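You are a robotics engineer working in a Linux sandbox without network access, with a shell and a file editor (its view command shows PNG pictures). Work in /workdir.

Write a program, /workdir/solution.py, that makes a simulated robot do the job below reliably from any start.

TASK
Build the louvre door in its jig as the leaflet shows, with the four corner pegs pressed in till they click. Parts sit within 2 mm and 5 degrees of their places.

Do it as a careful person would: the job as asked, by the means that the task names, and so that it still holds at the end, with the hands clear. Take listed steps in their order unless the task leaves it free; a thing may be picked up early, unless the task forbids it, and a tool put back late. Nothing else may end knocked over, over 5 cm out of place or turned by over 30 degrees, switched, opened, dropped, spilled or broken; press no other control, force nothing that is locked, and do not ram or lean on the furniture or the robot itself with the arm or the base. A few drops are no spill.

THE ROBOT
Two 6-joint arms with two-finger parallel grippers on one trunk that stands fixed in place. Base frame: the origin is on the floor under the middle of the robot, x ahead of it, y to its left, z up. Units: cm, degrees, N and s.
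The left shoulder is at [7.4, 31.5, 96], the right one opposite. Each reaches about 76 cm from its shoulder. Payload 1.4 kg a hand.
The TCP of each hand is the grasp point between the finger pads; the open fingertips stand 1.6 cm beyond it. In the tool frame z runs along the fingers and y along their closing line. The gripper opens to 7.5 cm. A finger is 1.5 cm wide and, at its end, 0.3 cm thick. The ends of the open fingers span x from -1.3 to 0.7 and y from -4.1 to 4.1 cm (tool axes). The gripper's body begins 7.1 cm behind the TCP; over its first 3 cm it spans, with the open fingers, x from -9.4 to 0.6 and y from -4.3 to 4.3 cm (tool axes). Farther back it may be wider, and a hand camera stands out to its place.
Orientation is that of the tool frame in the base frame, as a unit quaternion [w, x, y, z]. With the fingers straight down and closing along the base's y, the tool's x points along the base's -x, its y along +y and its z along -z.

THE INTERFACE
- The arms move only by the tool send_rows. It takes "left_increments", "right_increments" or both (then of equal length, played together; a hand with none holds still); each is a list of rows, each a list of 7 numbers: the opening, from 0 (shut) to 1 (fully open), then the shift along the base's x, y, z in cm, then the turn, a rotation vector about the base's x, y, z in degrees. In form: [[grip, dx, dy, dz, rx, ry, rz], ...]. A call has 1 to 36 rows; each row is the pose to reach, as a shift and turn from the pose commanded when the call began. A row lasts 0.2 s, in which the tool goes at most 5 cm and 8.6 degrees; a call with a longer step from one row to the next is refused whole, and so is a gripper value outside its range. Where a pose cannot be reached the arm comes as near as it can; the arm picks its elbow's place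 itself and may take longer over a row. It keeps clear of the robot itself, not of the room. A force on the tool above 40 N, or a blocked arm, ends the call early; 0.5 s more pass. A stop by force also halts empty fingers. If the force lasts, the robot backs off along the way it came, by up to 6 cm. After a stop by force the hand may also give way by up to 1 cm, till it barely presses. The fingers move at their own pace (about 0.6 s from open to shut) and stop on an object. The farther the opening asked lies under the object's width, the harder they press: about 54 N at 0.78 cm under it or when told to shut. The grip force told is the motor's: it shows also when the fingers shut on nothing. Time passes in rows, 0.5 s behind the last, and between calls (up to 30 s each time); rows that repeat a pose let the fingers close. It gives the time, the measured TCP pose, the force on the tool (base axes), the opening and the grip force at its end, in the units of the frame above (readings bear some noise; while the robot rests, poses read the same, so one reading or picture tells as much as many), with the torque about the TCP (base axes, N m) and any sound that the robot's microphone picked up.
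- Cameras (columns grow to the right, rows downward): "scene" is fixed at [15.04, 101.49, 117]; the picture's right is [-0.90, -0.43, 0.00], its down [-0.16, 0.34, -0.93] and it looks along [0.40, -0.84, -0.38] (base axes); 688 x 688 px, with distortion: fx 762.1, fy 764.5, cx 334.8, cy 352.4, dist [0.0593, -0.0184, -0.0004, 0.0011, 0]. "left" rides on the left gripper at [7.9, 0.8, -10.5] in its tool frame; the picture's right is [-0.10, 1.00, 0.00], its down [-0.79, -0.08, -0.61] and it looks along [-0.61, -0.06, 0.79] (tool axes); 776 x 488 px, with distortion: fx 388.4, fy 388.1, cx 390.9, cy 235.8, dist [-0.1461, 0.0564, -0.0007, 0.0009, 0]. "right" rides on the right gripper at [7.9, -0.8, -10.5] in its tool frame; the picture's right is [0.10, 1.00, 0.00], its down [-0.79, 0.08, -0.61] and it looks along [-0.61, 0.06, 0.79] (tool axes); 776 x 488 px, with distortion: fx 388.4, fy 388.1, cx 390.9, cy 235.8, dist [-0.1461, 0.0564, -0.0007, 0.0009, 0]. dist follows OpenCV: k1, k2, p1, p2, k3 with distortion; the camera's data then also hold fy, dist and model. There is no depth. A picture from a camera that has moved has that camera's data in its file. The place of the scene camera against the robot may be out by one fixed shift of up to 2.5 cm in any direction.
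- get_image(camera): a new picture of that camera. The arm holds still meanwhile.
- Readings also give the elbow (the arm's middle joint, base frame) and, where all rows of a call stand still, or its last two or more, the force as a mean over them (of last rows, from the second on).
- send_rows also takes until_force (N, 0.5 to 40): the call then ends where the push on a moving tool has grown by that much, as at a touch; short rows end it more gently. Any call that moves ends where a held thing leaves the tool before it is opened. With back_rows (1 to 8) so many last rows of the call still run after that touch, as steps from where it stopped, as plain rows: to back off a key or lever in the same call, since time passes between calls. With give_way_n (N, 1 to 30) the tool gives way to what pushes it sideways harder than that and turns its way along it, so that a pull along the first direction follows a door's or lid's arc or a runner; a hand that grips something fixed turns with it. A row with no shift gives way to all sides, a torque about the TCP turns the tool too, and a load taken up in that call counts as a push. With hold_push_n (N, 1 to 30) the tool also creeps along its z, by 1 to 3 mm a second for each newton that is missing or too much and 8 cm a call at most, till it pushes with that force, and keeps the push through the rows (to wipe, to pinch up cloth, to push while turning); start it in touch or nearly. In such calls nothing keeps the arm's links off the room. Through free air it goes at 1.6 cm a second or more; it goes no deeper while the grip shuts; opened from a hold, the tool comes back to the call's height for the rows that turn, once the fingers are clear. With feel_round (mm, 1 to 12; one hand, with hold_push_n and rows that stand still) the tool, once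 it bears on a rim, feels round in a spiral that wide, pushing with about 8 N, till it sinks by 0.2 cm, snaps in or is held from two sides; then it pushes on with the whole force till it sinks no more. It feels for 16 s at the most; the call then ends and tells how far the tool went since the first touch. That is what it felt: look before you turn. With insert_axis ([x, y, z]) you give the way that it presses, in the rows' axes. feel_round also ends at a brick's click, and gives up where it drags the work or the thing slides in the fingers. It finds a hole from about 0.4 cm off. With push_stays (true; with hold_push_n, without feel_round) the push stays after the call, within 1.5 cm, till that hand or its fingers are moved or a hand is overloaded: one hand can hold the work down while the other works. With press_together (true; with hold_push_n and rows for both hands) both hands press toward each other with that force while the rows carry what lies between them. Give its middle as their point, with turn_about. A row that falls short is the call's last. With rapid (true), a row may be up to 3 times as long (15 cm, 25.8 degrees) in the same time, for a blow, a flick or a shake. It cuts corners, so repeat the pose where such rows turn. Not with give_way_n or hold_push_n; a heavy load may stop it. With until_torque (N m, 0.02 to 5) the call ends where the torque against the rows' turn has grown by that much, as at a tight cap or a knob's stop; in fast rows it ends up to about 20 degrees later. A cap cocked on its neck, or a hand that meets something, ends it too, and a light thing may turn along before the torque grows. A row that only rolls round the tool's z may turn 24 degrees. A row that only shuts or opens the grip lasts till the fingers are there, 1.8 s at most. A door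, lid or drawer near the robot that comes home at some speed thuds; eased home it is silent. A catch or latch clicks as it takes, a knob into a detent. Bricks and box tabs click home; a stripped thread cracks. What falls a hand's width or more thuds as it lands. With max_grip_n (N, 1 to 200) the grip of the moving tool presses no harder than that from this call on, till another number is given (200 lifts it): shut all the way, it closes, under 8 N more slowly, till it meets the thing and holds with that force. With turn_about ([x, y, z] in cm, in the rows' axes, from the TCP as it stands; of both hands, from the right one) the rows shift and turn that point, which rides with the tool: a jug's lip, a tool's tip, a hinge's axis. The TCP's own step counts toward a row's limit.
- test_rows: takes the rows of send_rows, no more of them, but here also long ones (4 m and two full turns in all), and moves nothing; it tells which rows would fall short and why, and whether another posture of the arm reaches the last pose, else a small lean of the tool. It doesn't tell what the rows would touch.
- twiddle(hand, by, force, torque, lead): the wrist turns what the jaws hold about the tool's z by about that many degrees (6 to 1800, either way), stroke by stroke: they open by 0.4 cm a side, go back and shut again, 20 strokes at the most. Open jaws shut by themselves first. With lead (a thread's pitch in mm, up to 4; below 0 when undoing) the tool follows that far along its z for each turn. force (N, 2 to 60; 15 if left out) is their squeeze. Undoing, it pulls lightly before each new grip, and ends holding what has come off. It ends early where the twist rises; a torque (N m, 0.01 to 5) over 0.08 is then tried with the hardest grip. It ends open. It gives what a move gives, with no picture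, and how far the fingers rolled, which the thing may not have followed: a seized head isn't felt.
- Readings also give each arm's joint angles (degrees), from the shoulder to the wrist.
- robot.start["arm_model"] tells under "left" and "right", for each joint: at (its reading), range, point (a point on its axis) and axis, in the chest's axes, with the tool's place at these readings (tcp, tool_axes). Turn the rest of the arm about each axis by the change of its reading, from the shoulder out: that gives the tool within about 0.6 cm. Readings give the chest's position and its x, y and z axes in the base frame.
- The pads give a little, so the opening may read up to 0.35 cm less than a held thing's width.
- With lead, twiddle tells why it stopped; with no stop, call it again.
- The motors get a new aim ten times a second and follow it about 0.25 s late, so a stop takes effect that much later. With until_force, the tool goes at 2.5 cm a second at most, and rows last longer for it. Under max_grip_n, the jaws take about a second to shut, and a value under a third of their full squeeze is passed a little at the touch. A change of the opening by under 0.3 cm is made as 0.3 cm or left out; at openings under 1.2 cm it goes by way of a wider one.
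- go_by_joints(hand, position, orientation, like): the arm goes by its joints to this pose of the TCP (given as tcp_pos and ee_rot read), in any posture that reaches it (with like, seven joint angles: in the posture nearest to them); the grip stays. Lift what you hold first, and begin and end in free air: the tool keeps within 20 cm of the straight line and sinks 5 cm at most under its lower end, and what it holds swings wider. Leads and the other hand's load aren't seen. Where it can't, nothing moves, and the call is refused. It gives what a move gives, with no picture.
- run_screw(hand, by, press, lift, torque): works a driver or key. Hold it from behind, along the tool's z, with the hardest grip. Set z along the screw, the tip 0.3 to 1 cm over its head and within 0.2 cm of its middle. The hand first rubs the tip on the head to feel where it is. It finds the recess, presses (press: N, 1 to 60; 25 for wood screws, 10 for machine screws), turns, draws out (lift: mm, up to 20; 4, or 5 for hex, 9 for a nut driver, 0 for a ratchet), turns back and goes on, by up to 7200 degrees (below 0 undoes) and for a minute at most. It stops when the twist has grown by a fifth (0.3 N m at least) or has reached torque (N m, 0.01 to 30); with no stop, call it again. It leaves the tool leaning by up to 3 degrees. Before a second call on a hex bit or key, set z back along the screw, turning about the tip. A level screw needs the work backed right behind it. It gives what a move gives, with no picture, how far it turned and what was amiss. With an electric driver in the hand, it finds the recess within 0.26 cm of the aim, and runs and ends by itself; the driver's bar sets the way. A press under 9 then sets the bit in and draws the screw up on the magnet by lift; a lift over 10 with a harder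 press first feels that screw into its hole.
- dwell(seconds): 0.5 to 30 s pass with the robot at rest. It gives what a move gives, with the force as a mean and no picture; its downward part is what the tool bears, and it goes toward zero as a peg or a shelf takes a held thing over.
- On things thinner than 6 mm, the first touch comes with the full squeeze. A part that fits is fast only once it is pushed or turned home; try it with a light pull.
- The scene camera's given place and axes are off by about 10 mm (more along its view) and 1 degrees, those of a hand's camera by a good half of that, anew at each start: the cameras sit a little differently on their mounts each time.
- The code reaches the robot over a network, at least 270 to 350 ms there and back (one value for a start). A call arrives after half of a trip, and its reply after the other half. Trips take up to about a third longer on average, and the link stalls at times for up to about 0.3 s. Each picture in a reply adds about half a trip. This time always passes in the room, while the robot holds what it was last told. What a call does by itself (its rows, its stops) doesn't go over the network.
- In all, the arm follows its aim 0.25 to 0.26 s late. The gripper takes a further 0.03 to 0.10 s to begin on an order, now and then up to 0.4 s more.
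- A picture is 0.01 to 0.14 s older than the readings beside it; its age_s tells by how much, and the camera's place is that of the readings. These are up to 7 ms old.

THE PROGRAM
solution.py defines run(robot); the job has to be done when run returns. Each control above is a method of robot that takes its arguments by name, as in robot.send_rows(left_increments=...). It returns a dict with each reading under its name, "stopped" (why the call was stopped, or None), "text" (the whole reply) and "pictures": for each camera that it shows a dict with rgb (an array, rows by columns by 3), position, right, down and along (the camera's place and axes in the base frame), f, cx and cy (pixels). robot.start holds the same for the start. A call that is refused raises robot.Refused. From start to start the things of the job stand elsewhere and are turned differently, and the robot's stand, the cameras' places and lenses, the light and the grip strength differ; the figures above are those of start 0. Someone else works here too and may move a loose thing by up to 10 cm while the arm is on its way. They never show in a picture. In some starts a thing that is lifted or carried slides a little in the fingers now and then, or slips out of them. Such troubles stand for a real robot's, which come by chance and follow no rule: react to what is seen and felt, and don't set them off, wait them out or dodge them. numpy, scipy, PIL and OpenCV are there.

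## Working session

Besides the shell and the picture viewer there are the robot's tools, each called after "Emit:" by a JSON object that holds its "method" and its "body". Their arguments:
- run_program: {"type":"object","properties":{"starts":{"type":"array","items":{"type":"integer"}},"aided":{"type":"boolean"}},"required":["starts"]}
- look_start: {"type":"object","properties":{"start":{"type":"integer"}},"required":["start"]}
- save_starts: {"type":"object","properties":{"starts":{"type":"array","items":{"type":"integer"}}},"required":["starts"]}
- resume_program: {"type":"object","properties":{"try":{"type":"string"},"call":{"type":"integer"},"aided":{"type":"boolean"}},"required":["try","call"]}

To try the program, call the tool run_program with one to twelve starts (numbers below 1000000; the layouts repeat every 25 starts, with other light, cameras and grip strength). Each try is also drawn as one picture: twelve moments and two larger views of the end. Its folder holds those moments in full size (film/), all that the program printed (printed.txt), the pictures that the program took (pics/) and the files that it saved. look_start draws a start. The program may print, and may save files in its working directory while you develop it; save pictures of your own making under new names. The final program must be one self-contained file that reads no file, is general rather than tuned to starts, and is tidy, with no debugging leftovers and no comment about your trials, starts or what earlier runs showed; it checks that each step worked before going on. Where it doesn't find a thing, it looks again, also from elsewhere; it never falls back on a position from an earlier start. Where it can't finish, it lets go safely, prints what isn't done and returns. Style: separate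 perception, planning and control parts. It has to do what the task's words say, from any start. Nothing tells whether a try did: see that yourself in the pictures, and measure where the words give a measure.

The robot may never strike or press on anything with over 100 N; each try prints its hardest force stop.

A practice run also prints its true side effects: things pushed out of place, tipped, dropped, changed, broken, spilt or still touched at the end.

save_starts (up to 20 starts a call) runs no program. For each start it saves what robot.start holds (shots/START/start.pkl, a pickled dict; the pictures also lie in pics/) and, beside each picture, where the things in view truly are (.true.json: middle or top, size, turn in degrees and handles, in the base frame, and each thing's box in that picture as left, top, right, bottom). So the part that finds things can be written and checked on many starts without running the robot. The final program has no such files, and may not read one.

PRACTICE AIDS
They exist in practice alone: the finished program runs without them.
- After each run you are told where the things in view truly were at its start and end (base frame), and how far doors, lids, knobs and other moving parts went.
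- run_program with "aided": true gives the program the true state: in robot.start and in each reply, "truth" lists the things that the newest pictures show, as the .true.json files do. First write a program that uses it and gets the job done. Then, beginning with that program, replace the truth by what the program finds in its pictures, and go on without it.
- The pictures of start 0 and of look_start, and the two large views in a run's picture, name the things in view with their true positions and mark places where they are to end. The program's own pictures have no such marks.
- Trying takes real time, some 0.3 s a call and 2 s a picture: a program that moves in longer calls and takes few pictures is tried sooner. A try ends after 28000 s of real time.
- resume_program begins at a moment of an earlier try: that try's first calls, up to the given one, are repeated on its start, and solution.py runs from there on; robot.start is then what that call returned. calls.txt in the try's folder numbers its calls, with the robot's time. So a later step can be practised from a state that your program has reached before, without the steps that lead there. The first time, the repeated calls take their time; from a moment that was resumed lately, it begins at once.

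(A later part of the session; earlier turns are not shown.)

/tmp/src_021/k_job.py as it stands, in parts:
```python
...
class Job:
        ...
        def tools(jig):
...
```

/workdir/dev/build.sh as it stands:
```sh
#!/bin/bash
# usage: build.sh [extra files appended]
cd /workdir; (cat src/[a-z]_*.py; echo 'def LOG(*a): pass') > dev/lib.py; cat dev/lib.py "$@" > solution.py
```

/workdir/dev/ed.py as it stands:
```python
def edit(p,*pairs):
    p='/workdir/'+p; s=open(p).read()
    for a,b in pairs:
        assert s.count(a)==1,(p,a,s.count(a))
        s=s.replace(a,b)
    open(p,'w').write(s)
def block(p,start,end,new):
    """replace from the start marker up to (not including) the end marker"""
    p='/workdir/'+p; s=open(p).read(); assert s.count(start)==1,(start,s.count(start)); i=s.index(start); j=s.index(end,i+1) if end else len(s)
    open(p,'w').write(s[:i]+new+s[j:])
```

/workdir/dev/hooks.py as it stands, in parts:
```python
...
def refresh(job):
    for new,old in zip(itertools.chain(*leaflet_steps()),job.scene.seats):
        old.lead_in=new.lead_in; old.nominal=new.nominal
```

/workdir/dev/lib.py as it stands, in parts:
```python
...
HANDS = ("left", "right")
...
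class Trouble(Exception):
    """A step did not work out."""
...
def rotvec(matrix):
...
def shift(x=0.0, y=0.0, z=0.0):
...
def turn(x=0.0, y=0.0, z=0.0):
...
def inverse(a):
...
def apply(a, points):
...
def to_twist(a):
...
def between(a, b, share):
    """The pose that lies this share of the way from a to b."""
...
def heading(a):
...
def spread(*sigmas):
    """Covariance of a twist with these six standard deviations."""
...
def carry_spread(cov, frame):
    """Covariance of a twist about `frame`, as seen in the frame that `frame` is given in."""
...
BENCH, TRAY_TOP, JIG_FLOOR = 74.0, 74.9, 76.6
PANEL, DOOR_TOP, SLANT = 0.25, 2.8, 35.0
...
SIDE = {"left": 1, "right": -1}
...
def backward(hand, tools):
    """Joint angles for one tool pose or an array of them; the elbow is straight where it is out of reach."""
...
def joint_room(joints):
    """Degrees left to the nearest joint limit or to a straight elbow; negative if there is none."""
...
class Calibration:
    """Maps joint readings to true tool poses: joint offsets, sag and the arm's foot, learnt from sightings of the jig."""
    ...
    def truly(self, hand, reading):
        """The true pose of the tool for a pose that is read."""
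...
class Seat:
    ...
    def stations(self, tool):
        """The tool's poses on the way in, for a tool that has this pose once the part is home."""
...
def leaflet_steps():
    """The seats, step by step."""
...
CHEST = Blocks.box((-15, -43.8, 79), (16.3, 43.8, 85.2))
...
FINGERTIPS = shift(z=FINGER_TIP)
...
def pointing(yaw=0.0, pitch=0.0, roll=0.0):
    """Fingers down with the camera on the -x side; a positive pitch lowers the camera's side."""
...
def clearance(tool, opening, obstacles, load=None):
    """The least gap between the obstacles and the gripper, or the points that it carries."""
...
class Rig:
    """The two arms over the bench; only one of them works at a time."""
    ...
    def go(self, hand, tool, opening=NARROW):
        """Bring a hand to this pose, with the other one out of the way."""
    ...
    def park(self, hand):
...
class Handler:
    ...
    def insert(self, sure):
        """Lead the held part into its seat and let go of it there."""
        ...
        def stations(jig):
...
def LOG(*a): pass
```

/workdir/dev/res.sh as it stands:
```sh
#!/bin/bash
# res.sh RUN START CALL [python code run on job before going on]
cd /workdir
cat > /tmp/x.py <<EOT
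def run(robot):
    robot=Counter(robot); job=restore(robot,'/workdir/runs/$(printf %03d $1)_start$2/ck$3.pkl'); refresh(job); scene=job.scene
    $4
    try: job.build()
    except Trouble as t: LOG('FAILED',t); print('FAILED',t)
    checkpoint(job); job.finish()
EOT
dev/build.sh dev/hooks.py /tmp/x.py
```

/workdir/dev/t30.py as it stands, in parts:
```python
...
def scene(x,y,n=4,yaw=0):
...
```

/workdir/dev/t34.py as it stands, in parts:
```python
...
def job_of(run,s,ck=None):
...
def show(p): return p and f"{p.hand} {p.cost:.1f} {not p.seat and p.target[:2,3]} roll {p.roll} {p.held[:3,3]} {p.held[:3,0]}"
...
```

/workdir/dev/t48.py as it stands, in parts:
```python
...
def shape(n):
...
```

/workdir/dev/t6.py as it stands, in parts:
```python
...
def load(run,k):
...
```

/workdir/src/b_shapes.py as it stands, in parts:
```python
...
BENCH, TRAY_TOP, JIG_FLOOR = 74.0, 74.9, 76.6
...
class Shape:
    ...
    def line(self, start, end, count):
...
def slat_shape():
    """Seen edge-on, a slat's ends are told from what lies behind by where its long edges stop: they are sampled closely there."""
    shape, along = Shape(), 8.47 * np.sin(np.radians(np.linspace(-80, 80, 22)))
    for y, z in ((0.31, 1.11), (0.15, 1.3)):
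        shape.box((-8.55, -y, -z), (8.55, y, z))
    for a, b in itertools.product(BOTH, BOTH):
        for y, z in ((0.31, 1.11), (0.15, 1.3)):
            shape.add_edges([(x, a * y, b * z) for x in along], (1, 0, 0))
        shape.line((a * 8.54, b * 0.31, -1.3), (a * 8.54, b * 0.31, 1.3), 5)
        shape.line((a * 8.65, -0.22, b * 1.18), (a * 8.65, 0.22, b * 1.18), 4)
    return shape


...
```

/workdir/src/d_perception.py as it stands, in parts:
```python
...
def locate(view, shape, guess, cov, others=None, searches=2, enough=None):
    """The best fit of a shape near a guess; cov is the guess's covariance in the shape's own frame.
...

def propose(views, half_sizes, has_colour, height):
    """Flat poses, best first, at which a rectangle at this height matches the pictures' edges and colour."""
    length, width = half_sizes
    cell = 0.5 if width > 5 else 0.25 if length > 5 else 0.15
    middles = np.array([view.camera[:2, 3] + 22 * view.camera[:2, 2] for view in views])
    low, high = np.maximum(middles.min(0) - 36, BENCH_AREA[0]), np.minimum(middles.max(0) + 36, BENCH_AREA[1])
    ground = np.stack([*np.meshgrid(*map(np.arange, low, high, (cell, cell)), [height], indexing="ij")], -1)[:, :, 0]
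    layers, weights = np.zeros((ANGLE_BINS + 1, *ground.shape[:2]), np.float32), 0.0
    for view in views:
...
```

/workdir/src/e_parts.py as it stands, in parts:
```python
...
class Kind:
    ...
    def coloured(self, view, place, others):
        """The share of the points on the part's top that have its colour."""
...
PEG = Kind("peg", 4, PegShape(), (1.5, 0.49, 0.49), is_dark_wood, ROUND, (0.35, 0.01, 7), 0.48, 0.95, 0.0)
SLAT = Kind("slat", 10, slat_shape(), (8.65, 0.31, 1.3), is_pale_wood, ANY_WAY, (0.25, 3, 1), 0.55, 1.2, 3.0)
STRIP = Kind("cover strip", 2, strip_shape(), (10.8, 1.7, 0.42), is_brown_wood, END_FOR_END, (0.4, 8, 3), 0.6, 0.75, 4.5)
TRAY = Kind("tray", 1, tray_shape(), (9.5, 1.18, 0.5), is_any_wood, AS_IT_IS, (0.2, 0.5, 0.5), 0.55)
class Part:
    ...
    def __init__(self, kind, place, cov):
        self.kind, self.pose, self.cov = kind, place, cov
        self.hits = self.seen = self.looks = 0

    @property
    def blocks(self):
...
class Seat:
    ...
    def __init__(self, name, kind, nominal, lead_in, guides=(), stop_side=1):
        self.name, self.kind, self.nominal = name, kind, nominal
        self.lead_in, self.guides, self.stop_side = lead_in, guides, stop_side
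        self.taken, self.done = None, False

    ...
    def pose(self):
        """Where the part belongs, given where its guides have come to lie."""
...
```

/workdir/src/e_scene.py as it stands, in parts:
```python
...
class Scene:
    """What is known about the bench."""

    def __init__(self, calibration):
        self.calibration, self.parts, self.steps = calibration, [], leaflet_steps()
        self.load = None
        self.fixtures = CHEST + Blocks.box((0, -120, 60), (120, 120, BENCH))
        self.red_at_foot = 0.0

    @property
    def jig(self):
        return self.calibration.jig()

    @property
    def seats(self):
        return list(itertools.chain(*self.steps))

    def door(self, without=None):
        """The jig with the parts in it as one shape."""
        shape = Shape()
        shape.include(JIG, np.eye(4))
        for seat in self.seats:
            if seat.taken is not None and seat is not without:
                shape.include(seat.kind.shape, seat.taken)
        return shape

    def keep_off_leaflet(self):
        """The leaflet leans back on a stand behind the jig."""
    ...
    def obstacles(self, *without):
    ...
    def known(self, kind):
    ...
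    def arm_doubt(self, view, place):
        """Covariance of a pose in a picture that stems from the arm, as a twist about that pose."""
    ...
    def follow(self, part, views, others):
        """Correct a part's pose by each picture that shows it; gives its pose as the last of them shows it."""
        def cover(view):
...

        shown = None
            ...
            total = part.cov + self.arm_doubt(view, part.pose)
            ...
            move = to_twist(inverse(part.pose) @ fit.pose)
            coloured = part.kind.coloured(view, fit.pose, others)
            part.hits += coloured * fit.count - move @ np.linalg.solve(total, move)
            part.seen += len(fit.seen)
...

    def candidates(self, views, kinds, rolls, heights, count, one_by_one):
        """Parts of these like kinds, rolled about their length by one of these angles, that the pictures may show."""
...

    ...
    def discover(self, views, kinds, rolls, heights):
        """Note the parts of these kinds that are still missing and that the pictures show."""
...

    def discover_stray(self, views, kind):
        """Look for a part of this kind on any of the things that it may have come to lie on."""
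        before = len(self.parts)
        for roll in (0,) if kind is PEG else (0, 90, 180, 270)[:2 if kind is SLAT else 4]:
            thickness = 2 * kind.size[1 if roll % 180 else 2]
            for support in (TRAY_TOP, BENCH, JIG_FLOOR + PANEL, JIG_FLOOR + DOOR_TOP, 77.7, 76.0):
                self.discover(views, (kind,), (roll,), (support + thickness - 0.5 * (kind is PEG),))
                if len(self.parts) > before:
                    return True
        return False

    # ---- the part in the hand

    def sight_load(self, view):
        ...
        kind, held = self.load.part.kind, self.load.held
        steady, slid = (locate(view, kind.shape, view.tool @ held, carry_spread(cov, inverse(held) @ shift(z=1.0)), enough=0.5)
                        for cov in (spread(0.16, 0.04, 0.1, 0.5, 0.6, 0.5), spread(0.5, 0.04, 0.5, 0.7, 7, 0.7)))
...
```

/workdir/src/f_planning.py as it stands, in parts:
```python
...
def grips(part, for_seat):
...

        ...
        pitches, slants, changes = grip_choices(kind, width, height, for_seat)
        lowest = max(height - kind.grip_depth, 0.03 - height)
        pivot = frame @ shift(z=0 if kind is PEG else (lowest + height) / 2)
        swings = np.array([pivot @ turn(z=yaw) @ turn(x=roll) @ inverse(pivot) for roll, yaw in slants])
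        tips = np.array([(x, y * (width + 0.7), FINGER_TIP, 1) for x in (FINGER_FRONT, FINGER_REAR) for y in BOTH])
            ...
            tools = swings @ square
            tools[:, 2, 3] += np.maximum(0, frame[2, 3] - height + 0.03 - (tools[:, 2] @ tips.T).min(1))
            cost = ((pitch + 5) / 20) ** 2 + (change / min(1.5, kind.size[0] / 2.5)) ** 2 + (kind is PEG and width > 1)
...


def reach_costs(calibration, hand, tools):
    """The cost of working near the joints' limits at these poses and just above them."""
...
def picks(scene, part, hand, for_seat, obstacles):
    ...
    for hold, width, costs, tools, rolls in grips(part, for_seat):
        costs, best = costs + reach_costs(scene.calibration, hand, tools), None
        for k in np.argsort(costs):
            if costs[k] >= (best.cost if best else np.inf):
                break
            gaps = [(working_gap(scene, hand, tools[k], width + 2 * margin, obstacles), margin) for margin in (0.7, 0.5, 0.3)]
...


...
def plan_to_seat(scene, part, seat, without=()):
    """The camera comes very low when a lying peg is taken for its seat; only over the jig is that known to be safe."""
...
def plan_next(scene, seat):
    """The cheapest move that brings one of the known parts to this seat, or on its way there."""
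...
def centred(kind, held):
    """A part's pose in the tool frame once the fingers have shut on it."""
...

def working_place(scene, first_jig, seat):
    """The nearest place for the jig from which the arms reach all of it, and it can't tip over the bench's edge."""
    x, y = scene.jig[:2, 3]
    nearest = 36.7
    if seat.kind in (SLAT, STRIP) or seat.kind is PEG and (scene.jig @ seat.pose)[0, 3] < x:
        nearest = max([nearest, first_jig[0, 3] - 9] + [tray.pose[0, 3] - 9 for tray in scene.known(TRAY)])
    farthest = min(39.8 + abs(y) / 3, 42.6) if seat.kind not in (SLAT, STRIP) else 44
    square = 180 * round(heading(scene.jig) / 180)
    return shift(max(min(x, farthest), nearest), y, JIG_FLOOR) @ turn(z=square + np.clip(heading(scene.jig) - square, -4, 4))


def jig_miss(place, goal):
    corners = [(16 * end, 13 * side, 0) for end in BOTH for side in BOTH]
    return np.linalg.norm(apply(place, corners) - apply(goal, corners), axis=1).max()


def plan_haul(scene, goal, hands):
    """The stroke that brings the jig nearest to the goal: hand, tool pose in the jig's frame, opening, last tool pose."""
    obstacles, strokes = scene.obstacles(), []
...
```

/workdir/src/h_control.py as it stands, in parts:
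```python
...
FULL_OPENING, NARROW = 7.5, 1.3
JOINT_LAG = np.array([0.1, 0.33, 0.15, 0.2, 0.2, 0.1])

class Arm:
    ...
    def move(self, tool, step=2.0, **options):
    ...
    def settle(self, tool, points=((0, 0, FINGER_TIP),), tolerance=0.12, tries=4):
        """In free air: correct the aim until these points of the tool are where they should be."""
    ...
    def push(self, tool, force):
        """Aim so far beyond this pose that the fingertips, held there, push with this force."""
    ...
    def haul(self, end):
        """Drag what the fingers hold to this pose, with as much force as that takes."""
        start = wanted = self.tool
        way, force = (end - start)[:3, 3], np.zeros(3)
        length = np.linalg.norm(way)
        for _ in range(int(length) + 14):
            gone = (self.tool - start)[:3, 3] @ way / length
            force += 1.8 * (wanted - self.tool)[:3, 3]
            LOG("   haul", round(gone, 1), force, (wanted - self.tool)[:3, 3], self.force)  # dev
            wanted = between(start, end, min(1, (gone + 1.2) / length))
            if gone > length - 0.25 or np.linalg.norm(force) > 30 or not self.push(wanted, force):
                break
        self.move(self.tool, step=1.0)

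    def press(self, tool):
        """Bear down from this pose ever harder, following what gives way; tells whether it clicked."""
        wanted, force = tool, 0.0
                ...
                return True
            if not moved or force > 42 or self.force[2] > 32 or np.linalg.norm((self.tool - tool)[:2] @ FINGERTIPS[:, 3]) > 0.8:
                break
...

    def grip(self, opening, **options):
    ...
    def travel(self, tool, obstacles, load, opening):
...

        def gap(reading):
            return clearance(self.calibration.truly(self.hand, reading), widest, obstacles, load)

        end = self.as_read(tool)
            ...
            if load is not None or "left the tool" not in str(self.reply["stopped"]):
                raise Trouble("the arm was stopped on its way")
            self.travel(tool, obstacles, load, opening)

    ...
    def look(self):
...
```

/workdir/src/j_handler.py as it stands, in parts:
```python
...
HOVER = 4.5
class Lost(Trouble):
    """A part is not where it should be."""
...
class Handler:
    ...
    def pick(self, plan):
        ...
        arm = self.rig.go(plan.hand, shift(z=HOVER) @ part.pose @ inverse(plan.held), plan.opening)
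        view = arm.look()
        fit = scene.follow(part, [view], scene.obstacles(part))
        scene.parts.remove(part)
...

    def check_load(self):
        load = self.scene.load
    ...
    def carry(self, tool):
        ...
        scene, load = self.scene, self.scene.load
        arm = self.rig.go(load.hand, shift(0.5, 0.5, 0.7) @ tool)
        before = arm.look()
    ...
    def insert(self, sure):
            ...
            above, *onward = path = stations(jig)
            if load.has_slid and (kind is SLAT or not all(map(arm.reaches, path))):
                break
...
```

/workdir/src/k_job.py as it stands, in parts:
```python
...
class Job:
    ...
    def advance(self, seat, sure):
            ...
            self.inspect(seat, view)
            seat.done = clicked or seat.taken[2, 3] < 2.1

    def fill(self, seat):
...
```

```bash
cd /workdir && python3 - <<'E'
import sys; sys.path.insert(0,'dev')
from ed import *
edit('src/b_shapes.py',("""        shape.line((a * 8.65, -0.22, b * 1.18), (a * 8.65, 0.22, b * 1.18), 4)
""","""        shape.line((a * 8.65, -0.16, b * 1.18), (a * 8.65, 0.16, b * 1.18), 8)
        shape.line((a * 8.54, -0.16, b * 1.3), (a * 8.54, 0.16, b * 1.3), 4)
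"""))
E
cat > dev/x13.py <<'E'
def run(robot):
    rig=Rig(robot); seat=rig.scene.steps[3][-1]
    for h in HANDS: rig.park(h)
    shown=0
    for hand in HANDS:
        arm=rig.arms[hand]
        rig.go(hand, shift(35,10*SIDE[hand],90)@pointing(0,0))
        for y in (-1,4,9,14):
            for flip in (0,180):
              for pitch in (-5,20):
                out=''
                for x in np.arange(34,41.1,1):
                    jig=shift(x,y,JIG_FLOOR)
                    tool=seat.nominal@turn(z=flip)@shift(-3,0,0.1)@pointing(0,pitch)@inverse(FINGERTIPS)
                    st=jig@seat.stations(tool)
                    P=[shift(z=2)@st[0],st[0],st[2],st[3],st[-1]]
                    room=min(joint_room(backward(hand,p)) for p in P)
                    if room<0: out+='   -   '; continue
                    rows=[[0.1,*(p-arm.aim)[:3,3],*rotvec(p[:3,:3]@arm.aim[:3,:3].T)] for p in P]
                    r=robot.test_rows(**{hand+'_increments':np.round(rows,3).tolist()})
                    t=r['text']
                    if shown<2 or ('body' in t and shown<5): print(t[:600]); shown+=1
                    out+=(' BODY' if 'body' in t else ' short' if 'short' in t else '   ok')+f'{min(clearance(p,.6,CHEST) for p in P):4.1f}'
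                print(hand,y,flip,pitch,out)
E
dev/build.sh dev/x13.py
```

```text
(no output)
```

Emit:
{"method": "run_program", "body": {"starts": [83], "aided": true}}

```text
start 83: the program crashed; ended at 11 s after 3 calls; force stops 0; side effects: none; picture: runs/030_start83/film.png
truly, at the start (base frame, cm): louvre jig middle [32.5, 14.0, 75.8], turned -90.0 degrees; left slotted stile middle [32.2, -4.8, 76.3], turned -90.0 degrees; lapped rail middle [32.3, -17.8, 76.3], turned 0.0 degrees; cover strip middle [21.7, 61.1, 74.9], turned -81.0 degrees; right slotted stile middle [32.2, -11.2, 76.3], turned -90.0 degrees; lapped rail middle [32.3, -24.2, 76.3], turned 0.0 degrees; cover strip middle [31.1, 53.0, 76.0], turned -82.0 degrees; louvre slat middle [18.8, 39.3, 76.4], turned -82.0 degrees; louvre slat middle [21.9, 39.8, 76.4], turned -82.0 degrees; louvre slat middle [25.0, 40.2, 76.4], turned -82.0 degrees; louvre slat middle [28.1, 40.6, 76.4], turned -82.0 degrees; louvre slat middle [31.1, 41.0, 76.4], turned -82.0 degrees; louvre slat middle [34.2, 41.4, 76.4], turned -82.0 degrees; louvre slat middle [37.3, 41.8, 76.4], turned -82.0 degrees; louvre slat middle [40.3, 42.2, 76.4], turned -82.0 degrees; louvre slat middle [43.4, 42.6, 76.4], turned -82.0 degrees
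truly, at the end (base frame, cm): louvre jig middle [32.5, 14.0, 75.8], turned -90.0 degrees; left slotted stile middle [32.2, -4.8, 76.3], turned -90.0 degrees; lapped rail middle [32.3, -17.8, 76.3], turned 0.0 degrees; cover strip middle [21.7, 61.1, 74.9], turned -81.0 degrees; right slotted stile middle [32.2, -11.2, 76.3], turned -90.0 degrees; lapped rail middle [32.3, -24.2, 76.3], turned 0.0 degrees; cover strip middle [31.1, 53.0, 76.0], turned -82.0 degrees; louvre slat middle [18.8, 39.3, 76.4], turned -82.0 degrees; louvre slat middle [21.9, 39.8, 76.4], turned -82.0 degrees; louvre slat middle [25.0, 40.2, 76.4], turned -82.0 degrees; louvre slat middle [28.1, 40.6, 76.4], turned -82.0 degrees; louvre slat middle [31.1, 41.0, 76.4], turned -82.0 degrees; louvre slat middle [34.2, 41.4, 76.4], turned -82.0 degrees; louvre slat middle [37.3, 41.8, 76.4], turned -82.0 degrees; louvre slat middle [40.3, 42.2, 76.4], turned -82.0 degrees; louvre slat middle [43.4, 42.6, 76.4], turned -82.0 degrees
Traceback (most recent call last):
  File "solution.py", line 2115, in run
    st=jig@seat.stations(tool)
           ~~~~~~~~~~~~~^^^^^^
  File "solution.py", line 906, in stations
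    foot = self.pose @ shift(z=self.kind.shape.points[:, 2].min())
           ^^^^^^^^^
  File "solution.py", line 913, in pose
    moves = [to_twist(inverse(self.nominal) @ level(guide.taken @ inverse(guide.nominal), 0) @ self.nominal)
                                                    ~~~~~~~~~~~~^~~~~~~~~~~~~~~~~~~~~~~~
ValueError: matmul: Input operand 0 does not have enough dimensions (has 0, gufunc core with signature (n?,k),(k,m?)->(n?,m?) requires 1)
```

```bash
cd /workdir && sed -i 's/rig=Rig(robot); seat=rig.scene.steps\[3\]\[-1\]/rig=Rig(robot); seat=rig.scene.steps[3][-1]; seat.guides=()/' dev/x13.py && dev/build.sh dev/x13.py
```

```text
(no output)
```

Emit:
{"method": "run_program", "body": {"starts": [83], "aided": true}}

```text
start 83: the program ran to its end; ended at 61 s after 129 calls; force stops 0; side effects: none; picture: runs/031_start83/film.png
truly, at the start (base frame, cm): louvre jig middle [32.5, 14.0, 75.8], turned -90.0 degrees; left slotted stile middle [32.2, -4.8, 76.3], turned -90.0 degrees; lapped rail middle [32.3, -17.8, 76.3], turned 0.0 degrees; cover strip middle [21.7, 61.1, 74.9], turned -81.0 degrees; right slotted stile middle [32.2, -11.2, 76.3], turned -90.0 degrees; lapped rail middle [32.3, -24.2, 76.3], turned 0.0 degrees; cover strip middle [31.1, 53.0, 76.0], turned -82.0 degrees; louvre slat middle [18.8, 39.3, 76.4], turned -82.0 degrees; louvre slat middle [21.9, 39.8, 76.4], turned -82.0 degrees; louvre slat middle [25.0, 40.2, 76.4], turned -82.0 degrees; louvre slat middle [28.1, 40.6, 76.4], turned -82.0 degrees; louvre slat middle [31.1, 41.0, 76.4], turned -82.0 degrees; louvre slat middle [34.2, 41.4, 76.4], turned -82.0 degrees; louvre slat middle [37.3, 41.8, 76.4], turned -82.0 degrees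; louvre slat middle [40.3, 42.2, 76.4], turned -82.0 degrees; louvre slat middle [43.4, 42.6, 76.4], turned -82.0 degrees
truly, at the end (base frame, cm): louvre jig middle [32.5, 14.0, 75.8], turned -90.0 degrees; left slotted stile middle [32.2, -4.8, 76.3], turned -90.0 degrees; lapped rail middle [32.3, -17.8, 76.3], turned 0.0 degrees; cover strip middle [21.7, 61.1, 74.9], turned -81.0 degrees; right slotted stile middle [32.2, -11.2, 76.3], turned -90.0 degrees; lapped rail middle [32.3, -24.2, 76.3], turned 0.0 degrees; cover strip middle [31.1, 53.0, 76.0], turned -82.0 degrees; louvre slat middle [18.8, 39.3, 76.4], turned -82.0 degrees; louvre slat middle [21.9, 39.8, 76.4], turned -82.0 degrees; louvre slat middle [25.0, 40.2, 76.4], turned -82.0 degrees; louvre slat middle [28.1, 40.6, 76.4], turned -82.0 degrees; louvre slat middle [31.1, 41.0, 76.4], turned -82.0 degrees; louvre slat middle [34.2, 41.4, 76.4], turned -82.0 degrees; louvre slat middle [37.3, 41.8, 76.4], turned -82.0 degrees; louvre slat middle [40.3, 42.2, 76.4], turned -82.0 degrees; louvre slat middle [43.4, 42.6, 76.4], turned -82.0 degrees
  ok 0.7   ok 1.5   ok 2.3   ok 3.2   ok 4.0
left 4 0 -5    -      -      -      -      -      -      -      -   
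left 4 0 20    -      -      -      -      -      -      -      -   
left hand would fall short: row 2, 3, 4, 5 (row 2: the arm would meet the robot's body; short by 1.0 cm and 0.0 degrees; no clear posture reaches the last pose from here; it does with the tool turned by [-1.0, 15.0, 1.0] degrees about the base axes)
left 4 180 -5  BODY-1.4 BODY-0.9   ok 0.0   ok 0.7   ok 1.5   ok 2.3   ok 3.2   ok 3.9
left 4 180 20  BODY-1.4 BODY-0.8   ok-0.1   ok 0.7   ok 1.5   ok 2.3   ok 3.2   ok 4.0
left 9 0 -5    -      -      -      -      -      -      -      -   
left 9 0 20    -      -      -      -      -      -      -      -   
left 9 180 -5  BODY-1.4 BODY-0.9   ok 0.0   ok 0.7   ok 1.5   ok 2.3   ok 3.2   ok 3.9
left 9 180 20  BODY-1.4 BODY-0.8   ok-0.1   ok 0.7   ok 1.5   ok 2.3   ok 3.2   ok 4.0
left 14 0 -5    -      -      -      -      -      -      -      -   
left 14 0 20    -      -      -      -      -      -      -      -   
left 14 180 -5  BODY-1.4 BODY-0.9   ok 0.0   ok 0.7   ok 1.5   ok 2.3   ok 3.2   ok 3.9
left 14 180 20    -      -      -      -      ok 1.5   ok 2.3   ok 3.2   ok 4.0
right -1 0 -5  BODY-1.4 BODY-0.9 BODY-0.1   ok 0.7   ok 1.5   ok 2.3   ok 3.2   ok 3.9
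right -1 0 20  BODY-1.3 BODY-0.8   ok-0.1   ok 0.7   ok 1.5   ok 2.3   ok 3.2   ok 4.0
right -1 180 -5    -      -      -      -      -      -      -      -   
right -1 180 20    -      -      -      -      -      -      -      -   
right 4 0 -5  BODY-1.4 BODY-0.9 BODY-0.1   ok 0.7   ok 1.5   ok 2.3   ok 3.2   ok 3.9
right 4 0 20  BODY-1.3 BODY-0.8   ok-0.1   ok 0.7   ok 1.5   ok 2.3   ok 3.2   ok 4.0
right 4 180 -5    -      -      -      -      -      -      -      -   
right 4 180 20    -      -      -      -      -      -      -      -   
right 9 0 -5  BODY-1.4 BODY-0.9 BODY-0.1   ok 0.7   ok 1.5   ok 2.3   ok 3.2   ok 3.9
right 9 0 20  BODY-1.3 BODY-0.8   ok-0.1   ok 0.7   ok 1.5   ok 2.3   ok 3.2   ok 4.0
right 9 180 -5    -      -      -      -      -      -      -      -   
right 9 180 20    -      -      -      -      -      -      -      -   
right 14 0 -5  short-1.4 BODY-0.9 BODY-0.1   ok 0.7   ok 1.5   ok 2.3   ok 3.2   ok 3.9
right 14 0 20  BODY-1.3 BODY-0.8   ok-0.1   ok 0.7   ok 1.5   ok 2.3   ok 3.2   ok 4.0
right 14 180 -5    -      -      -      -      -      -      -      -   
right 14 180 20    -      -      -      -      -      -      -      -
```

```bash
cd /workdir && python3 - <<'E'
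import sys; sys.path.insert(0,'dev')
from ed import *
edit('src/d_perception.py',("""def propose(views, half_sizes""",'''def locate_either(view, shape, guess, narrow, wide, others=None, handicap=5):
    """Fit with the narrow covariance, unless the wide one gives a clearly better fit; tells whether it did."""
    near, far = (locate(view, shape, guess, cov, others, enough=0.55) for cov in (narrow, wide))
    LOG(f"      either {near.count} {near.share:.2f} {far.count} {far.share:.2f} gain {far.merit - near.merit:.0f}", to_twist(inverse(guess) @ far.pose))  # dev
    return (far, True) if far.merit > near.merit + handicap + 0.1 * far.count else (near, False)


def propose(views, half_sizes'''))
edit('src/e_parts.py',("""        self.hits = self.seen = self.looks = 0
""","""        self.hits = self.seen = self.looks = 0
        self.sought = False
"""))
edit('src/e_scene.py',
("""        self.load = None
""","""        self.load, self.failed_grips = None, []
"""),
("""            coloured = part.kind.coloured(view, fit.pose, others)
""","""            coloured = part.kind.coloured(view, fit.pose, others) if len(views) > 1 else 1.0
"""),
("""    def candidates(self,""",'''    def sight_close(self, view, part):
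        """The part's pose as a picture from just above it shows it, or None."""
        kind, cov = part.kind, part.cov + self.arm_doubt(view, part.pose)
        narrow, wide = (cov + spread(share * kind.size[0], *[aside] * 2, 0, 0, 0) for share, aside in ((0.07, 0.05), (0.3, 0.3)))
        fit, _ = locate_either(view, kind.shape, part.pose, narrow, wide, self.obstacles(part))
        LOG(f"    part v{view.number}", fit.count, round(fit.share, 2), to_twist(inverse(part.pose) @ fit.pose))  # dev
        return fit.pose if fit.share > min(kind.least_share, 0.6) - 0.05 and fit.count > 12 else None

    def candidates(self,'''))
block('src/e_scene.py',"    def discover_stray(","    # ---- the part in the hand",'''    def discover_stray(self, views, kind):
        """Look for a part of this kind on any of the things that it may have come to lie on."""
        before = len(self.parts)
        supports = np.array([BENCH, TRAY_TOP, 76.0, JIG_FLOOR + PANEL, 77.7, JIG_FLOOR + DOOR_TOP])
        for rolls, height in kind.lies:
            if len(self.parts) == before:
                self.discover(views, (kind,), rolls, supports + height)
        for part in self.parts[before:]:
            part.sought = True
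        return len(self.parts) > before

''')
block('src/e_scene.py',"        steady, slid = (locate(",None,'''        steady, loose = (carry_spread(cov, inverse(held) @ shift(z=1.0))
                         for cov in (spread(0.16, 0.04, 0.1, 0.5, 0.6, 0.5), spread(0.5, 0.04, 0.5, 0.7, 7, 0.7)))
        fit, slid = locate_either(view, kind.shape, view.tool @ held, steady, loose, handicap=10 if kind is SLAT else 5)
        LOG(f"    held v{view.number} n={fit.count} s={fit.share:.2f}", to_twist(inverse(held) @ inverse(view.tool) @ fit.pose), "SLID" * slid)  # dev
        if fit.share > 0.4:
            self.load.held = inverse(view.tool) @ fit.pose
        return slid
''')
edit('src/e_parts.py',("""    @property
    def corners(self):""",'''    @property
    def lies(self):
        """The ways in which it may lie: rolls about its length that look alike from above, and the height of its top."""
        if self is PEG:
            return [((0,), 0.5)]
        if self is STRIP:
            return [((0, 180, 38, -38), 1.5), ((90, -90), 3.4)]
        return [((0,), 2.6), ((90,), 0.6)] if self is SLAT else [((0, 180), 2.8), ((90, -90), 3.6)]

    @property
    def corners(self):'''))
edit('src/f_planning.py',
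("""        lowest = max(height - kind.grip_depth, 0.03 - height)
""","""        lowest = max(height - kind.grip_depth, 0.03 - height)
        ground = frame[2, 3] - height - (width * abs(frame[2, 1]) if kind is STRIP else 0)
"""),
("frame[2, 3] - height + 0.03 - (tools[:, 2] @ tips.T).min(1))","ground + 0.03 - (tools[:, 2] @ tips.T).min(1))"),
("""        costs, best = costs + reach_costs(scene.calibration, hand, tools), None
""","""        costs, best = costs + reach_costs(scene.calibration, hand, tools), None
        for failed in scene.failed_grips:
            costs += 4 * np.exp(-np.square((tools - failed) / (0.35, 0.35, 0.35, 3)).sum((1, 2)))
"""))
edit('src/h_control.py',
("""        start = wanted = self.tool
        way, force = (end - start)[:3, 3], np.zeros(3)
        length = np.linalg.norm(way)
        for _ in range(int(length) + 14):
            gone = (self.tool - start)[:3, 3] @ way / length
            force += 1.8 * (wanted - self.tool)[:3, 3]
            LOG("   haul", round(gone, 1), force, (wanted - self.tool)[:3, 3], self.force)  # dev
            wanted = between(start, end, min(1, (gone + 1.2) / length))
            if gone > length - 0.25 or np.linalg.norm(force) > 30 or not self.push(wanted, force):
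                break
        self.move(self.tool, step=1.0)
""","""        start = wanted = here = self.tool
        way, force = (end - start)[:3, 3], np.zeros(3)
        length = np.linalg.norm(way)
        for _ in range(int(length) + 16):
            here = shift(*-FLEX * force) @ self.tool
            gone = (here - start)[:3, 3] @ way / length
            force += 1.5 * (wanted - here)[:3, 3]
            LOG("   haul", round(gone, 1), force, (wanted - here)[:3, 3], self.force)  # dev
            wanted = between(start, end, np.clip((gone + 1.2) / length, 0, 1))
            if gone > length - 0.25 or np.linalg.norm(force) > 30 or not self.push(shift(*FLEX * force) @ wanted, force):
                break
        self.move(here, step=1.0)
"""),
("JOINT_LAG = np","FLEX = 0.08  # cm per N by which the arm bends without its motors reading it\nJOINT_LAG = np"),
("@ FINGERTIPS[:, 3]) > 0.8:","@ FINGERTIPS[:, 3]) > 1.6:"),
("""            return clearance(self.calibration.truly(self.hand, reading), widest, obstacles, load)
""","""            return min(clearance(self.calibration.truly(self.hand, reading), widest, obstacles, load),
                       clearance(reading, widest, CHEST))
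"""),
("""                raise Trouble("the arm was stopped on its way")
""","""                self.move(shift(2, 0, 4) @ self.tool)
                raise Trouble("the arm was stopped on its way")
"""))
block('src/j_handler.py',"        view = arm.look()\n        fit = scene.follow(part, [view], scene.obstacles(part))","    def check_load",'''        place = scene.sight_close(arm.look(), part)
        scene.parts.remove(part)
        if place is None and not part.sought:
            raise Lost(kind, part.pose[:3, 3])
        part.pose = part.pose if place is None else place
        tool = part.pose @ inverse(plan.held)
        above = shift(z=kind.grip_depth + 0.5) @ tool
        arm.move(above)
        arm.settle(above, tolerance=0.18)
        on_ground = kind is PEG or kind is STRIP and abs(part.pose[2, 1]) > 0.3
        if on_ground:
            arm.move(shift(z=-0.45) @ tool, step=0.5)
        else:
            arm.move(tool, step=0.8)
            arm.settle(tool, tolerance=0.2, tries=2)
        LOG("    at grip", to_twist(inverse(tool) @ arm.tool))  # dev
        if on_ground and kind is STRIP or plan.roll and kind is SLAT:
            arm.grip(0, max_grip_n=4)
            LOG(f"    light width {arm.width:.2f}", to_twist(inverse(tool) @ arm.tool))  # dev
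        plan.held = centred(kind, inverse(arm.tool) @ part.pose)
        if plan.roll and kind is SLAT:
            arm.move(shift(z=1.6) @ tool, step=0.4)
        arm.grip(0, max_grip_n=200)
        if abs(arm.width - plan.width + 0.12) > 0.3:
            LOG(f"    width {arm.width:.2f}")  # dev
            scene.failed_grips.append(tool)
            arm.grip(max(plan.opening, arm.width + 0.6))
            arm.move(shift(z=HOVER) @ tool)
            raise Lost(kind, part.pose[:3, 3])
        scene.load = plan
        arm.move(shift(z=HOVER) @ tool, step=1.2)
        self.check_load()

''')
edit('src/j_handler.py',
("shift(0.5, 0.5, 0.7) @ tool)","shift(z=1.0) @ tool @ shift(1.0, 0.6, 0))"),
("if load.has_slid and (kind is SLAT or not all(map(arm.reaches, path))):","if load.has_slid and not all(map(arm.reaches, path)):"))
E
cat > dev/t51.py <<'E'
from t34 import *
j=job_of(29,76,779); sc=j.scene; sc.failed_grips=[]; lib.refresh(j)
for y in (14,):
  for x in (33,34,35,36,37,38,39,40,42):
    sc.calibration.state[-3:]=x,y,180; sc.calibration.state[:-3]=0
    p=sc.known(SLAT)[0]
    for s in sc.steps[3]: s.taken=None
    print(x,[show(plan_to_seat(sc,p,sc.steps[3][k])) for k in (0,8,9)])
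E
dev/build.sh; cd dev; python3 t51.py
```

```text
33 ['left 1.3 False roll 0 [-2.94  0.    0.9 ] [-0.94  0.   -0.34]', None, None]
34 ['left 1.1 False roll 0 [-2.94  0.    0.9 ] [-0.94  0.   -0.34]', None, None]
35 ['left 1.0 False roll 0 [-2.94  0.    0.9 ] [-0.94  0.   -0.34]', None, None]
36 ['left 0.9 False roll 0 [-2.97  0.    1.1 ] [-0.97 -0.   -0.26]', None, None]
37 ['left 0.9 False roll 0 [-2.94  0.    0.9 ] [-0.94  0.   -0.34]', None, None]
38 ['left 1.1 False roll 0 [-2.94  0.    0.9 ] [-0.94  0.   -0.34]', None, None]
39 ['left 1.4 False roll 0 [-2.94  0.    0.9 ] [-0.94  0.   -0.34]', None, None]
40 ['left 2.0 False roll 0 [-2.94  0.    0.9 ] [-0.94  0.   -0.34]', None, None]
42 ['left 3.9 False roll 0 [-2.89  0.    0.7 ] [-0.91 -0.   -0.42]', None, None]
```

```bash
cd /workdir && ls start0/pics shots/0/pics; python3 summ.py 0 2 | cut -c1-900; cat shots/0/pics/000_scene.true.json | head -c 1500
```

```text
shots/0/pics:
000_left.json
000_left.png
000_left.true.json
000_right.json
000_right.png
000_right.true.json
000_scene.json
000_scene.png
000_scene.true.json

start0/pics:
000_left.json
000_left.png
000_right.json
000_right.png
000_scene.json
000_scene.png
== start 0 L [20.81, 51.21, 102.83] R [27.33, -1.65, 96.62] chest [-0.03, -0.01, 96.0] scene [ 15.04 101.49 117.  ]
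   cover strip [50.2, 60.4, 76.0] [3.4, 21.6, 1.9] -88.0 0 [75.1, 77.0] {}
   cover strip [50.4, 54.6, 76.0] [3.4, 21.6, 1.9] -88.0 0 [75.1, 77.0] {}
   lapped rail [52.5, -24.9, 76.3] [23.0, 3.6, 2.8] 0.0 0 [74.9, 77.7] {}
   lapped rail [52.5, -18.5, 76.3] [23.0, 3.6, 2.8] 0.0 0 [74.9, 77.7] {}
   left slotted stile [52.5, -5.5, 76.3] [3.6, 29.0, 2.8] -90.0 0 [74.9, 77.7] {}
   louvre jig [48.6, 13.2, 75.8] [26.6, 32.2, 3.6] 93.0 0 [74.0, 77.6] {}
   louvre slat [36.8, 42.2, 76.4] [17.3, 0.6, 2.6] -88.0 0 [75.1, 77.7] {}
   louvre slat [61.6, 43.1, 76.4] [17.3, 0.6, 2.6] -88.0 0 [75.1, 77.7] {}
   right slotted stile [52.5, -11.9, 76.3] [3.6, 29.0, 2.8] -90.0 0 [74.9, 77.7] {}
   nslats 9
== start 2 L [28.71, 31.66, 96.62] R [30.56, -38.37, 96.23] chest [0.02, 0.01, 96.0] scene [-15.46 122.07 123.79]
   cover strip [44.8, 59.7, 76.0] [3.4, 21.6, 1.9] -85.0 0 [75.1, 77.0] {}
   cover strip [45.4, 54.0, 76.0] [3.4, 21.6, 1.9] -85.0 0 [75.1, 77.0] {}
   lapped rail [47.5, -24.9, 76.3] [23.0, 3.6, 2.8] 0.0 0 [74.9, 77.7] {}
   lapped rail [47.5, -18.5, 76.3] [23.0, 3.6, 2.8] 0.0 0 [74.9, 77.7] {}
   left slotted stile [47.5, -5.5, 76.3] [3.6, 29.0, 2.8] -90.0 0 [74.9, 77.7] {}
   louvre jig [47.5, 14.0, 75.8] [26.6, 32.2, 3.6] -90.0 0 [74.0, 77.6] {}
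   louvre slat [32.6, 40.8, 76.4] [17.3, 0.6, 2.6] -85.0 0 [75.1, 77.7] {}
   louvre slat [57.3, 43.1, 76.4] [17.3, 0.6, 2.6] -85.0 0 [75.1, 77.7] {}
   right slotted stile [47.5, -11.9, 76.3] [3.6, 29.0, 2.8] -90.0 0 [74.9, 77.7] {}
   nslats 9
{"time_s": 0.0, "things": [{"name": "louvre jig", "centre": [48.6, 13.2, 75.8], "size": [26.6, 32.2, 3.6], "yaw": 93.0, "tilt": 0, "foot_top_z": [74.0, 77.6], "box": [231, 307, 528, 442]}, {"name": "left slotted stile", "centre": [52.5, -5.5, 76.3], "size": [3.6, 29.0, 2.8], "yaw": -90.0, "tilt": 0, "foot_top_z": [74.9, 77.7], "box": [318, 291, 504, 333]}, {"name": "lapped rail", "centre": [52.5, -18.5, 76.3], "size": [23.0, 3.6, 2.8], "yaw": 0.0, "tilt": 0, "foot_top_z": [74.9, 77.7], "box": [366, 270, 505, 299]}, {"name": "cover strip", "centre": [50.2, 60.4, 76.0], "size": [3.4, 21.6, 1.9], "yaw": -88.0, "tilt": 0, "foot_top_z": [75.1, 77.0], "box": [37, 523, 289, 624]}, {"name": "right slotted stile", "centre": [52.5, -11.9, 76.3], "size": [3.6, 29.0, 2.8], "yaw": -90.0, "tilt": 0, "foot_top_z": [74.9, 77.7], "box": [334, 280, 513, 323]}, {"name": "lapped rail", "centre": [52.5, -24.9, 76.3], "size": [23.0, 3.6, 2.8], "yaw": 0.0, "tilt": 0, "foot_top_z": [74.9, 77.7], "box": [380, 260, 513, 288]}, {"name": "cover strip", "centre": [50.4, 54.6, 76.0], "size": [3.4, 21.6, 1.9], "yaw": -88.0, "tilt": 0, "foot_top_z": [75.1, 77.0], "box": [84, 489, 319, 576]}, {"name": "louvre slat", "centre": [36.8, 42.2, 76.4], "size": [17.3, 0.6, 2.6], "yaw": -88.0, "tilt": 0, "foot_top_z": [75.1, 77.7], "box": [358, 437, 423, 557]}, {"name": "louvre slat", "centre": [39.9, 42.3, 76.4], "size": [17.3, 0.6, 2.6], "yaw": -88.0, "tilt": 0, "foot_top_z": [75.1, 77.7], "box": [323, 432, 394, 54
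```

View /workdir/start0/pics/000_scene.png

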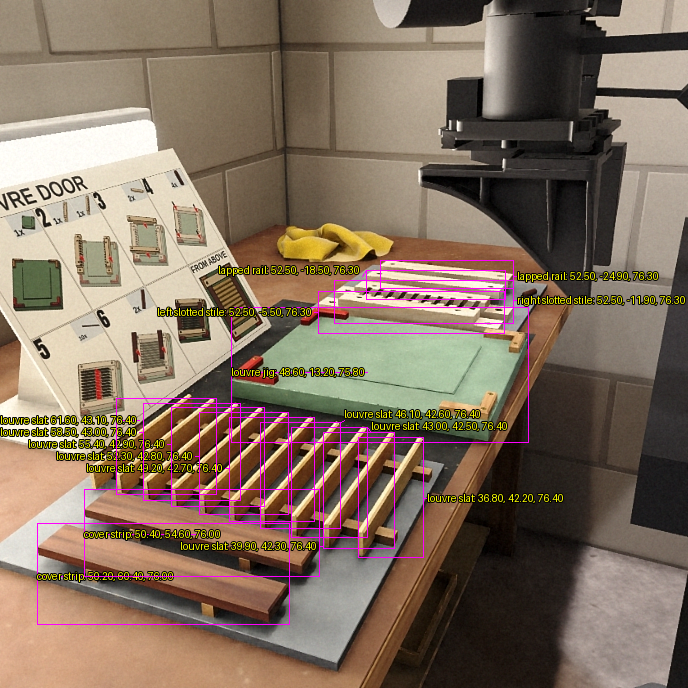

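View /workdir/start0/pics/000_right.png

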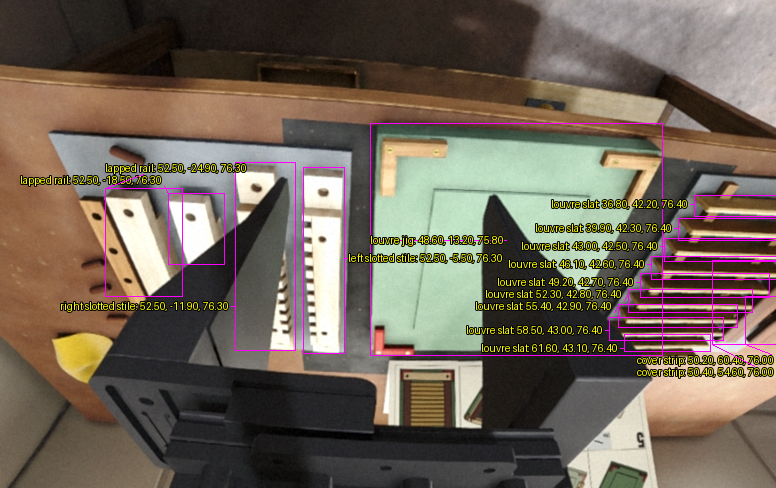

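```bash
cd /workdir/dev && cat > t51.py <<'E'
from t34 import *
cal=Calibration(); steps=leaflet_steps()
for s in steps[3]: s.guides=()
def room(hand,jig,seat):
    best=(-99,0)
    for flip in (0,180):
        for pitch in range(-45,51,5):
            for off in (-3,):
                tool=seat.nominal@turn(z=flip)@shift(off,0,0.1)@pointing(0,pitch)@inverse(FINGERTIPS)
                st=jig@seat.stations(tool); P=np.array([shift(z=2)@st[0],st[0],st[-1]])
                best=max(best,(joint_room(backward(hand,P)).min(),pitch))
    return best
for hand in HANDS:
  for y in (14,9,19):
    print(hand,y)
    for h in (90,105,120,135,150,165,180,195,210,225,240,255,270):
        print('  ',h,' '.join('%4.0f'%min(room(hand,shift(x,y,JIG_FLOOR)@turn(z=h),steps[3][k])[0] for k in (0,9)) for x in (34,37,40,43,46,49)))
    if hand=='right': break
E
python3 t51.py
```

```text
left 14
   90   31   33   32   31   32   30
   105   16   20   23   21   18   14
   120    6    6    4    0   -8   -5
   135  -17  -27  -25  -23  -21  -19
   150  -32  -31  -31  -30  -29  -28
   165  -24  -29  -29  -29  -29  -29
   180    0  -11  -23  -23  -23  -23
   195    9    8    6  -12  -14  -14
   210   30   27   22   15    3   -5
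   225   37   36   34   31   28   21
   240   44   41   40   39   38   37
   255   41   45   44   45   45   45
   270   41   44   45   46   47   46
left 9
   90   27   27   27   27   27   24
   105   13    8    4    2   -5   -5
   120  -14  -21  -18  -15  -13  -10
   135  -30  -29  -28  -26  -24  -22
   150  -30  -30  -30  -30  -30  -29
   165  -25  -26  -26  -27  -27  -27
   180    5   -7  -19  -19  -19  -19
   195   17   10    0   -1   -9   -9
   210   33   30   27   20   10   -5
   225   40   38   36   34   31   25
   240   44   44   42   41   41   40
   255   44   46   46   46   45   47
   270   43   47   46   46   46   47
left 19
   90   36   38   37   35   35   34
   105   28   29   30   28   27   26
   120   17   12    9    7    3   -2
   135    1   -2   -7  -19  -17  -14
   150  -18  -30  -29  -28  -27  -25
   165  -24  -31  -31  -31  -30  -30
   180   -5  -17  -27  -27  -26  -26
   195   12    6   -3  -19  -19  -18
   210   18   15    9    1   -1   -8
   225   34   32   30   29   23   16
   240   40   40   38   35   34   34
   255   41   43   44   44   42   42
   270   39   43   44   45   46   47
right 14
   90   35   34   32   30   27   24
   105   42   40   38   36   33   30
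   120   46   44   42   40   37   34
   135   47   47   43   39   34   29
   150   41   37   32   26   20   10
   165   28   21   13   -5   -5   -5
   180   -5   -5   -5   -5   -5   -5
   195   -5   -5   -5   -5   -6   -8
   210  -14  -16  -18  -19  -20  -22
   225  -26  -28  -29  -30  -30  -30
   240  -31  -30  -29  -27  -25  -24
   255  -23  -21  -20  -18  -16  -14
   270  -14  -11   -8   -6   -5   -5
```

```bash
cd /workdir && python3 - <<'E'
import sys; sys.path.insert(0,'dev')
from ed import *
block('src/f_planning.py','def working_place(','def jig_miss','''def working_place(scene, first_jig, seat):
    """The nearest place for the jig at which the arms reach this seat, and it can't tip over the bench's edge.

    Where the red corners are the far ones, the slats lean away from the robot: the jig is set askew for them.
    """
    x, y = scene.jig[:2, 3]
    square = 180 * round(heading(scene.jig) / 180)
    if square and seat.kind is SLAT:
        return shift(40.5, first_jig[1, 3] + 0.5, JIG_FLOOR) @ turn(z=square + 24)
    nearest, farthest = 36.7, min(39.8 + abs(y) / 3, 42.6)
    if seat.kind in (SLAT, STRIP) or seat.kind is PEG and (scene.jig @ seat.pose)[0, 3] < x:
        nearest = max([nearest, first_jig[0, 3] - 9] + [tray.pose[0, 3] - 9 for tray in scene.known(TRAY)])
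    if seat.kind in (SLAT, STRIP):
        nearest, farthest = max(nearest, 39.6 * (seat.kind is SLAT)), 44
    return shift(max(min(x, farthest), nearest), y, JIG_FLOOR) @ turn(z=square + np.clip(heading(scene.jig) - square, -4, 4))


''')
edit('src/h_control.py',
('''        """Bear down from this pose ever harder, following what gives way; tells whether it clicked."""''',
'''        """Bear down from this pose ever harder, following what gives way; tells whether it clicked."""'''))
edit('src/k_job.py',
("""            seat.done = clicked or seat.taken[2, 3] < 2.1
""","""            seat.presses += 1
            seat.done = clicked or seat.presses > 1 and seat.taken[2, 3] < 2.2
"""))
edit('src/e_parts.py',("self.taken, self.done = None, False","self.taken, self.done, self.presses = None, False, 0"))
edit('dev/hooks.py',("        old.lead_in=new.lead_in; old.nominal=new.nominal","""        old.lead_in=new.lead_in; old.nominal=new.nominal; old.presses=getattr(old,'presses',0)
    job.scene.failed_grips=[]
    for p in job.scene.parts: p.sought=False"""))
E
dev/res.sh 29 76 974 "pass"; python3 dev/chk.py; cd dev; cat > t52.py <<'E'
from t34 import *
j=job_of(29,76,974); sc=j.scene; lib.refresh(j)
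p=sc.known(STRIP)[0]; print(p.pose, p.share)
pl=plan_next(sc,sc.steps[4][1]); print(show(pl)); t=p.pose@inverse(pl.held); print(t, pl.opening, apply(t,[(0,2.4,1.6),(0,-2.4,1.6)]))
E
python3 t52.py
```

```text
[[ 0.99 -0.11 -0.04 46.93]
 [ 0.11  0.72  0.68 61.87]
 [-0.05 -0.68  0.73 76.11]
 [ 0.    0.    0.    1.  ]] 0.8010067444786229
left 6.9 False roll 0 [-3.37  0.07  4.6 ] [-0.77  0.    0.64]
[[-0.73 -0.11  0.67 41.38]
 [-0.52  0.72 -0.45 62.14]
 [-0.44 -0.68 -0.59 77.4 ]
 [ 0.    0.    0.    1.  ]] 4.4 [[42.19 63.15 74.82]
 [42.72 59.68 78.09]]
```

Emit:
{"method": "resume_program", "body": {"try": "029_start76", "call": 974, "aided": true}}

```text
start 76: the program ran to its end; ended at 1910 s after 129 calls; force stops 0; side effects: none; picture: runs/032_start76/film.png
truly, at the start (base frame, cm): louvre jig middle [42.5, 14.0, 75.8], turned -90.0 degrees; left slotted stile middle [41.6, -4.7, 76.3], turned -87.0 degrees; lapped rail middle [39.5, -17.2, 76.3], turned -175.0 degrees; cover strip middle [48.2, 61.1, 75.7], turned 99.0 degrees; right slotted stile middle [41.9, -11.1, 76.3], turned -87.0 degrees; lapped rail middle [42.7, -24.0, 76.3], turned 3.0 degrees; cover strip middle [41.0, 53.3, 76.0], turned -92.0 degrees; louvre slat middle [26.7, 41.9, 76.4], turned -92.0 degrees; louvre slat middle [29.8, 41.8, 76.4], turned -92.0 degrees; louvre slat middle [32.9, 41.7, 76.4], turned -92.0 degrees; louvre slat middle [36.0, 41.6, 76.4], turned -92.0 degrees; louvre slat middle [39.1, 41.5, 76.4], turned -92.0 degrees; louvre slat middle [42.1, 41.4, 76.4], turned -92.0 degrees; louvre slat middle [45.2, 41.2, 76.4], turned -92.0 degrees; louvre slat middle [48.3, 41.1, 76.4], turned -92.0 degrees; louvre slat middle [51.4, 41.0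, 76.4], turned -92.0 degrees
truly, at the end (base frame, cm): louvre jig middle [42.5, 14.0, 75.8], turned -90.0 degrees; left slotted stile middle [42.5, 23.7, 78.0], turned -90.0 degrees; lapped rail middle [55.2, 14.0, 78.0], turned -90.0 degrees; cover strip middle [42.6, 4.3, 79.4], turned 90.0 degrees; right slotted stile middle [42.5, 4.3, 78.0], turned -90.0 degrees; lapped rail middle [29.8, 14.0, 78.0], turned 90.0 degrees; cover strip middle [42.6, 23.7, 79.4], turned -90.0 degrees; louvre slat middle [51.5, 13.9, 78.2], turned 90.0 degrees; louvre slat middle [49.5, 14.0, 78.2], turned 90.0 degrees; louvre slat middle [47.5, 14.0, 78.2], turned 90.0 degrees; louvre slat middle [45.5, 14.0, 78.2], turned 90.0 degrees; louvre slat middle [43.5, 13.9, 78.2], turned 90.0 degrees; louvre slat middle [41.5, 14.0, 78.2], turned 90.0 degrees; louvre slat middle [39.5, 14.0, 78.2], turned 90.0 degrees; louvre slat middle [37.5, 14.0, 78.2], turned 90.0 degrees; louvre slat middle [35.5, 14.0, 78.2], turned 90.0 degrees
```

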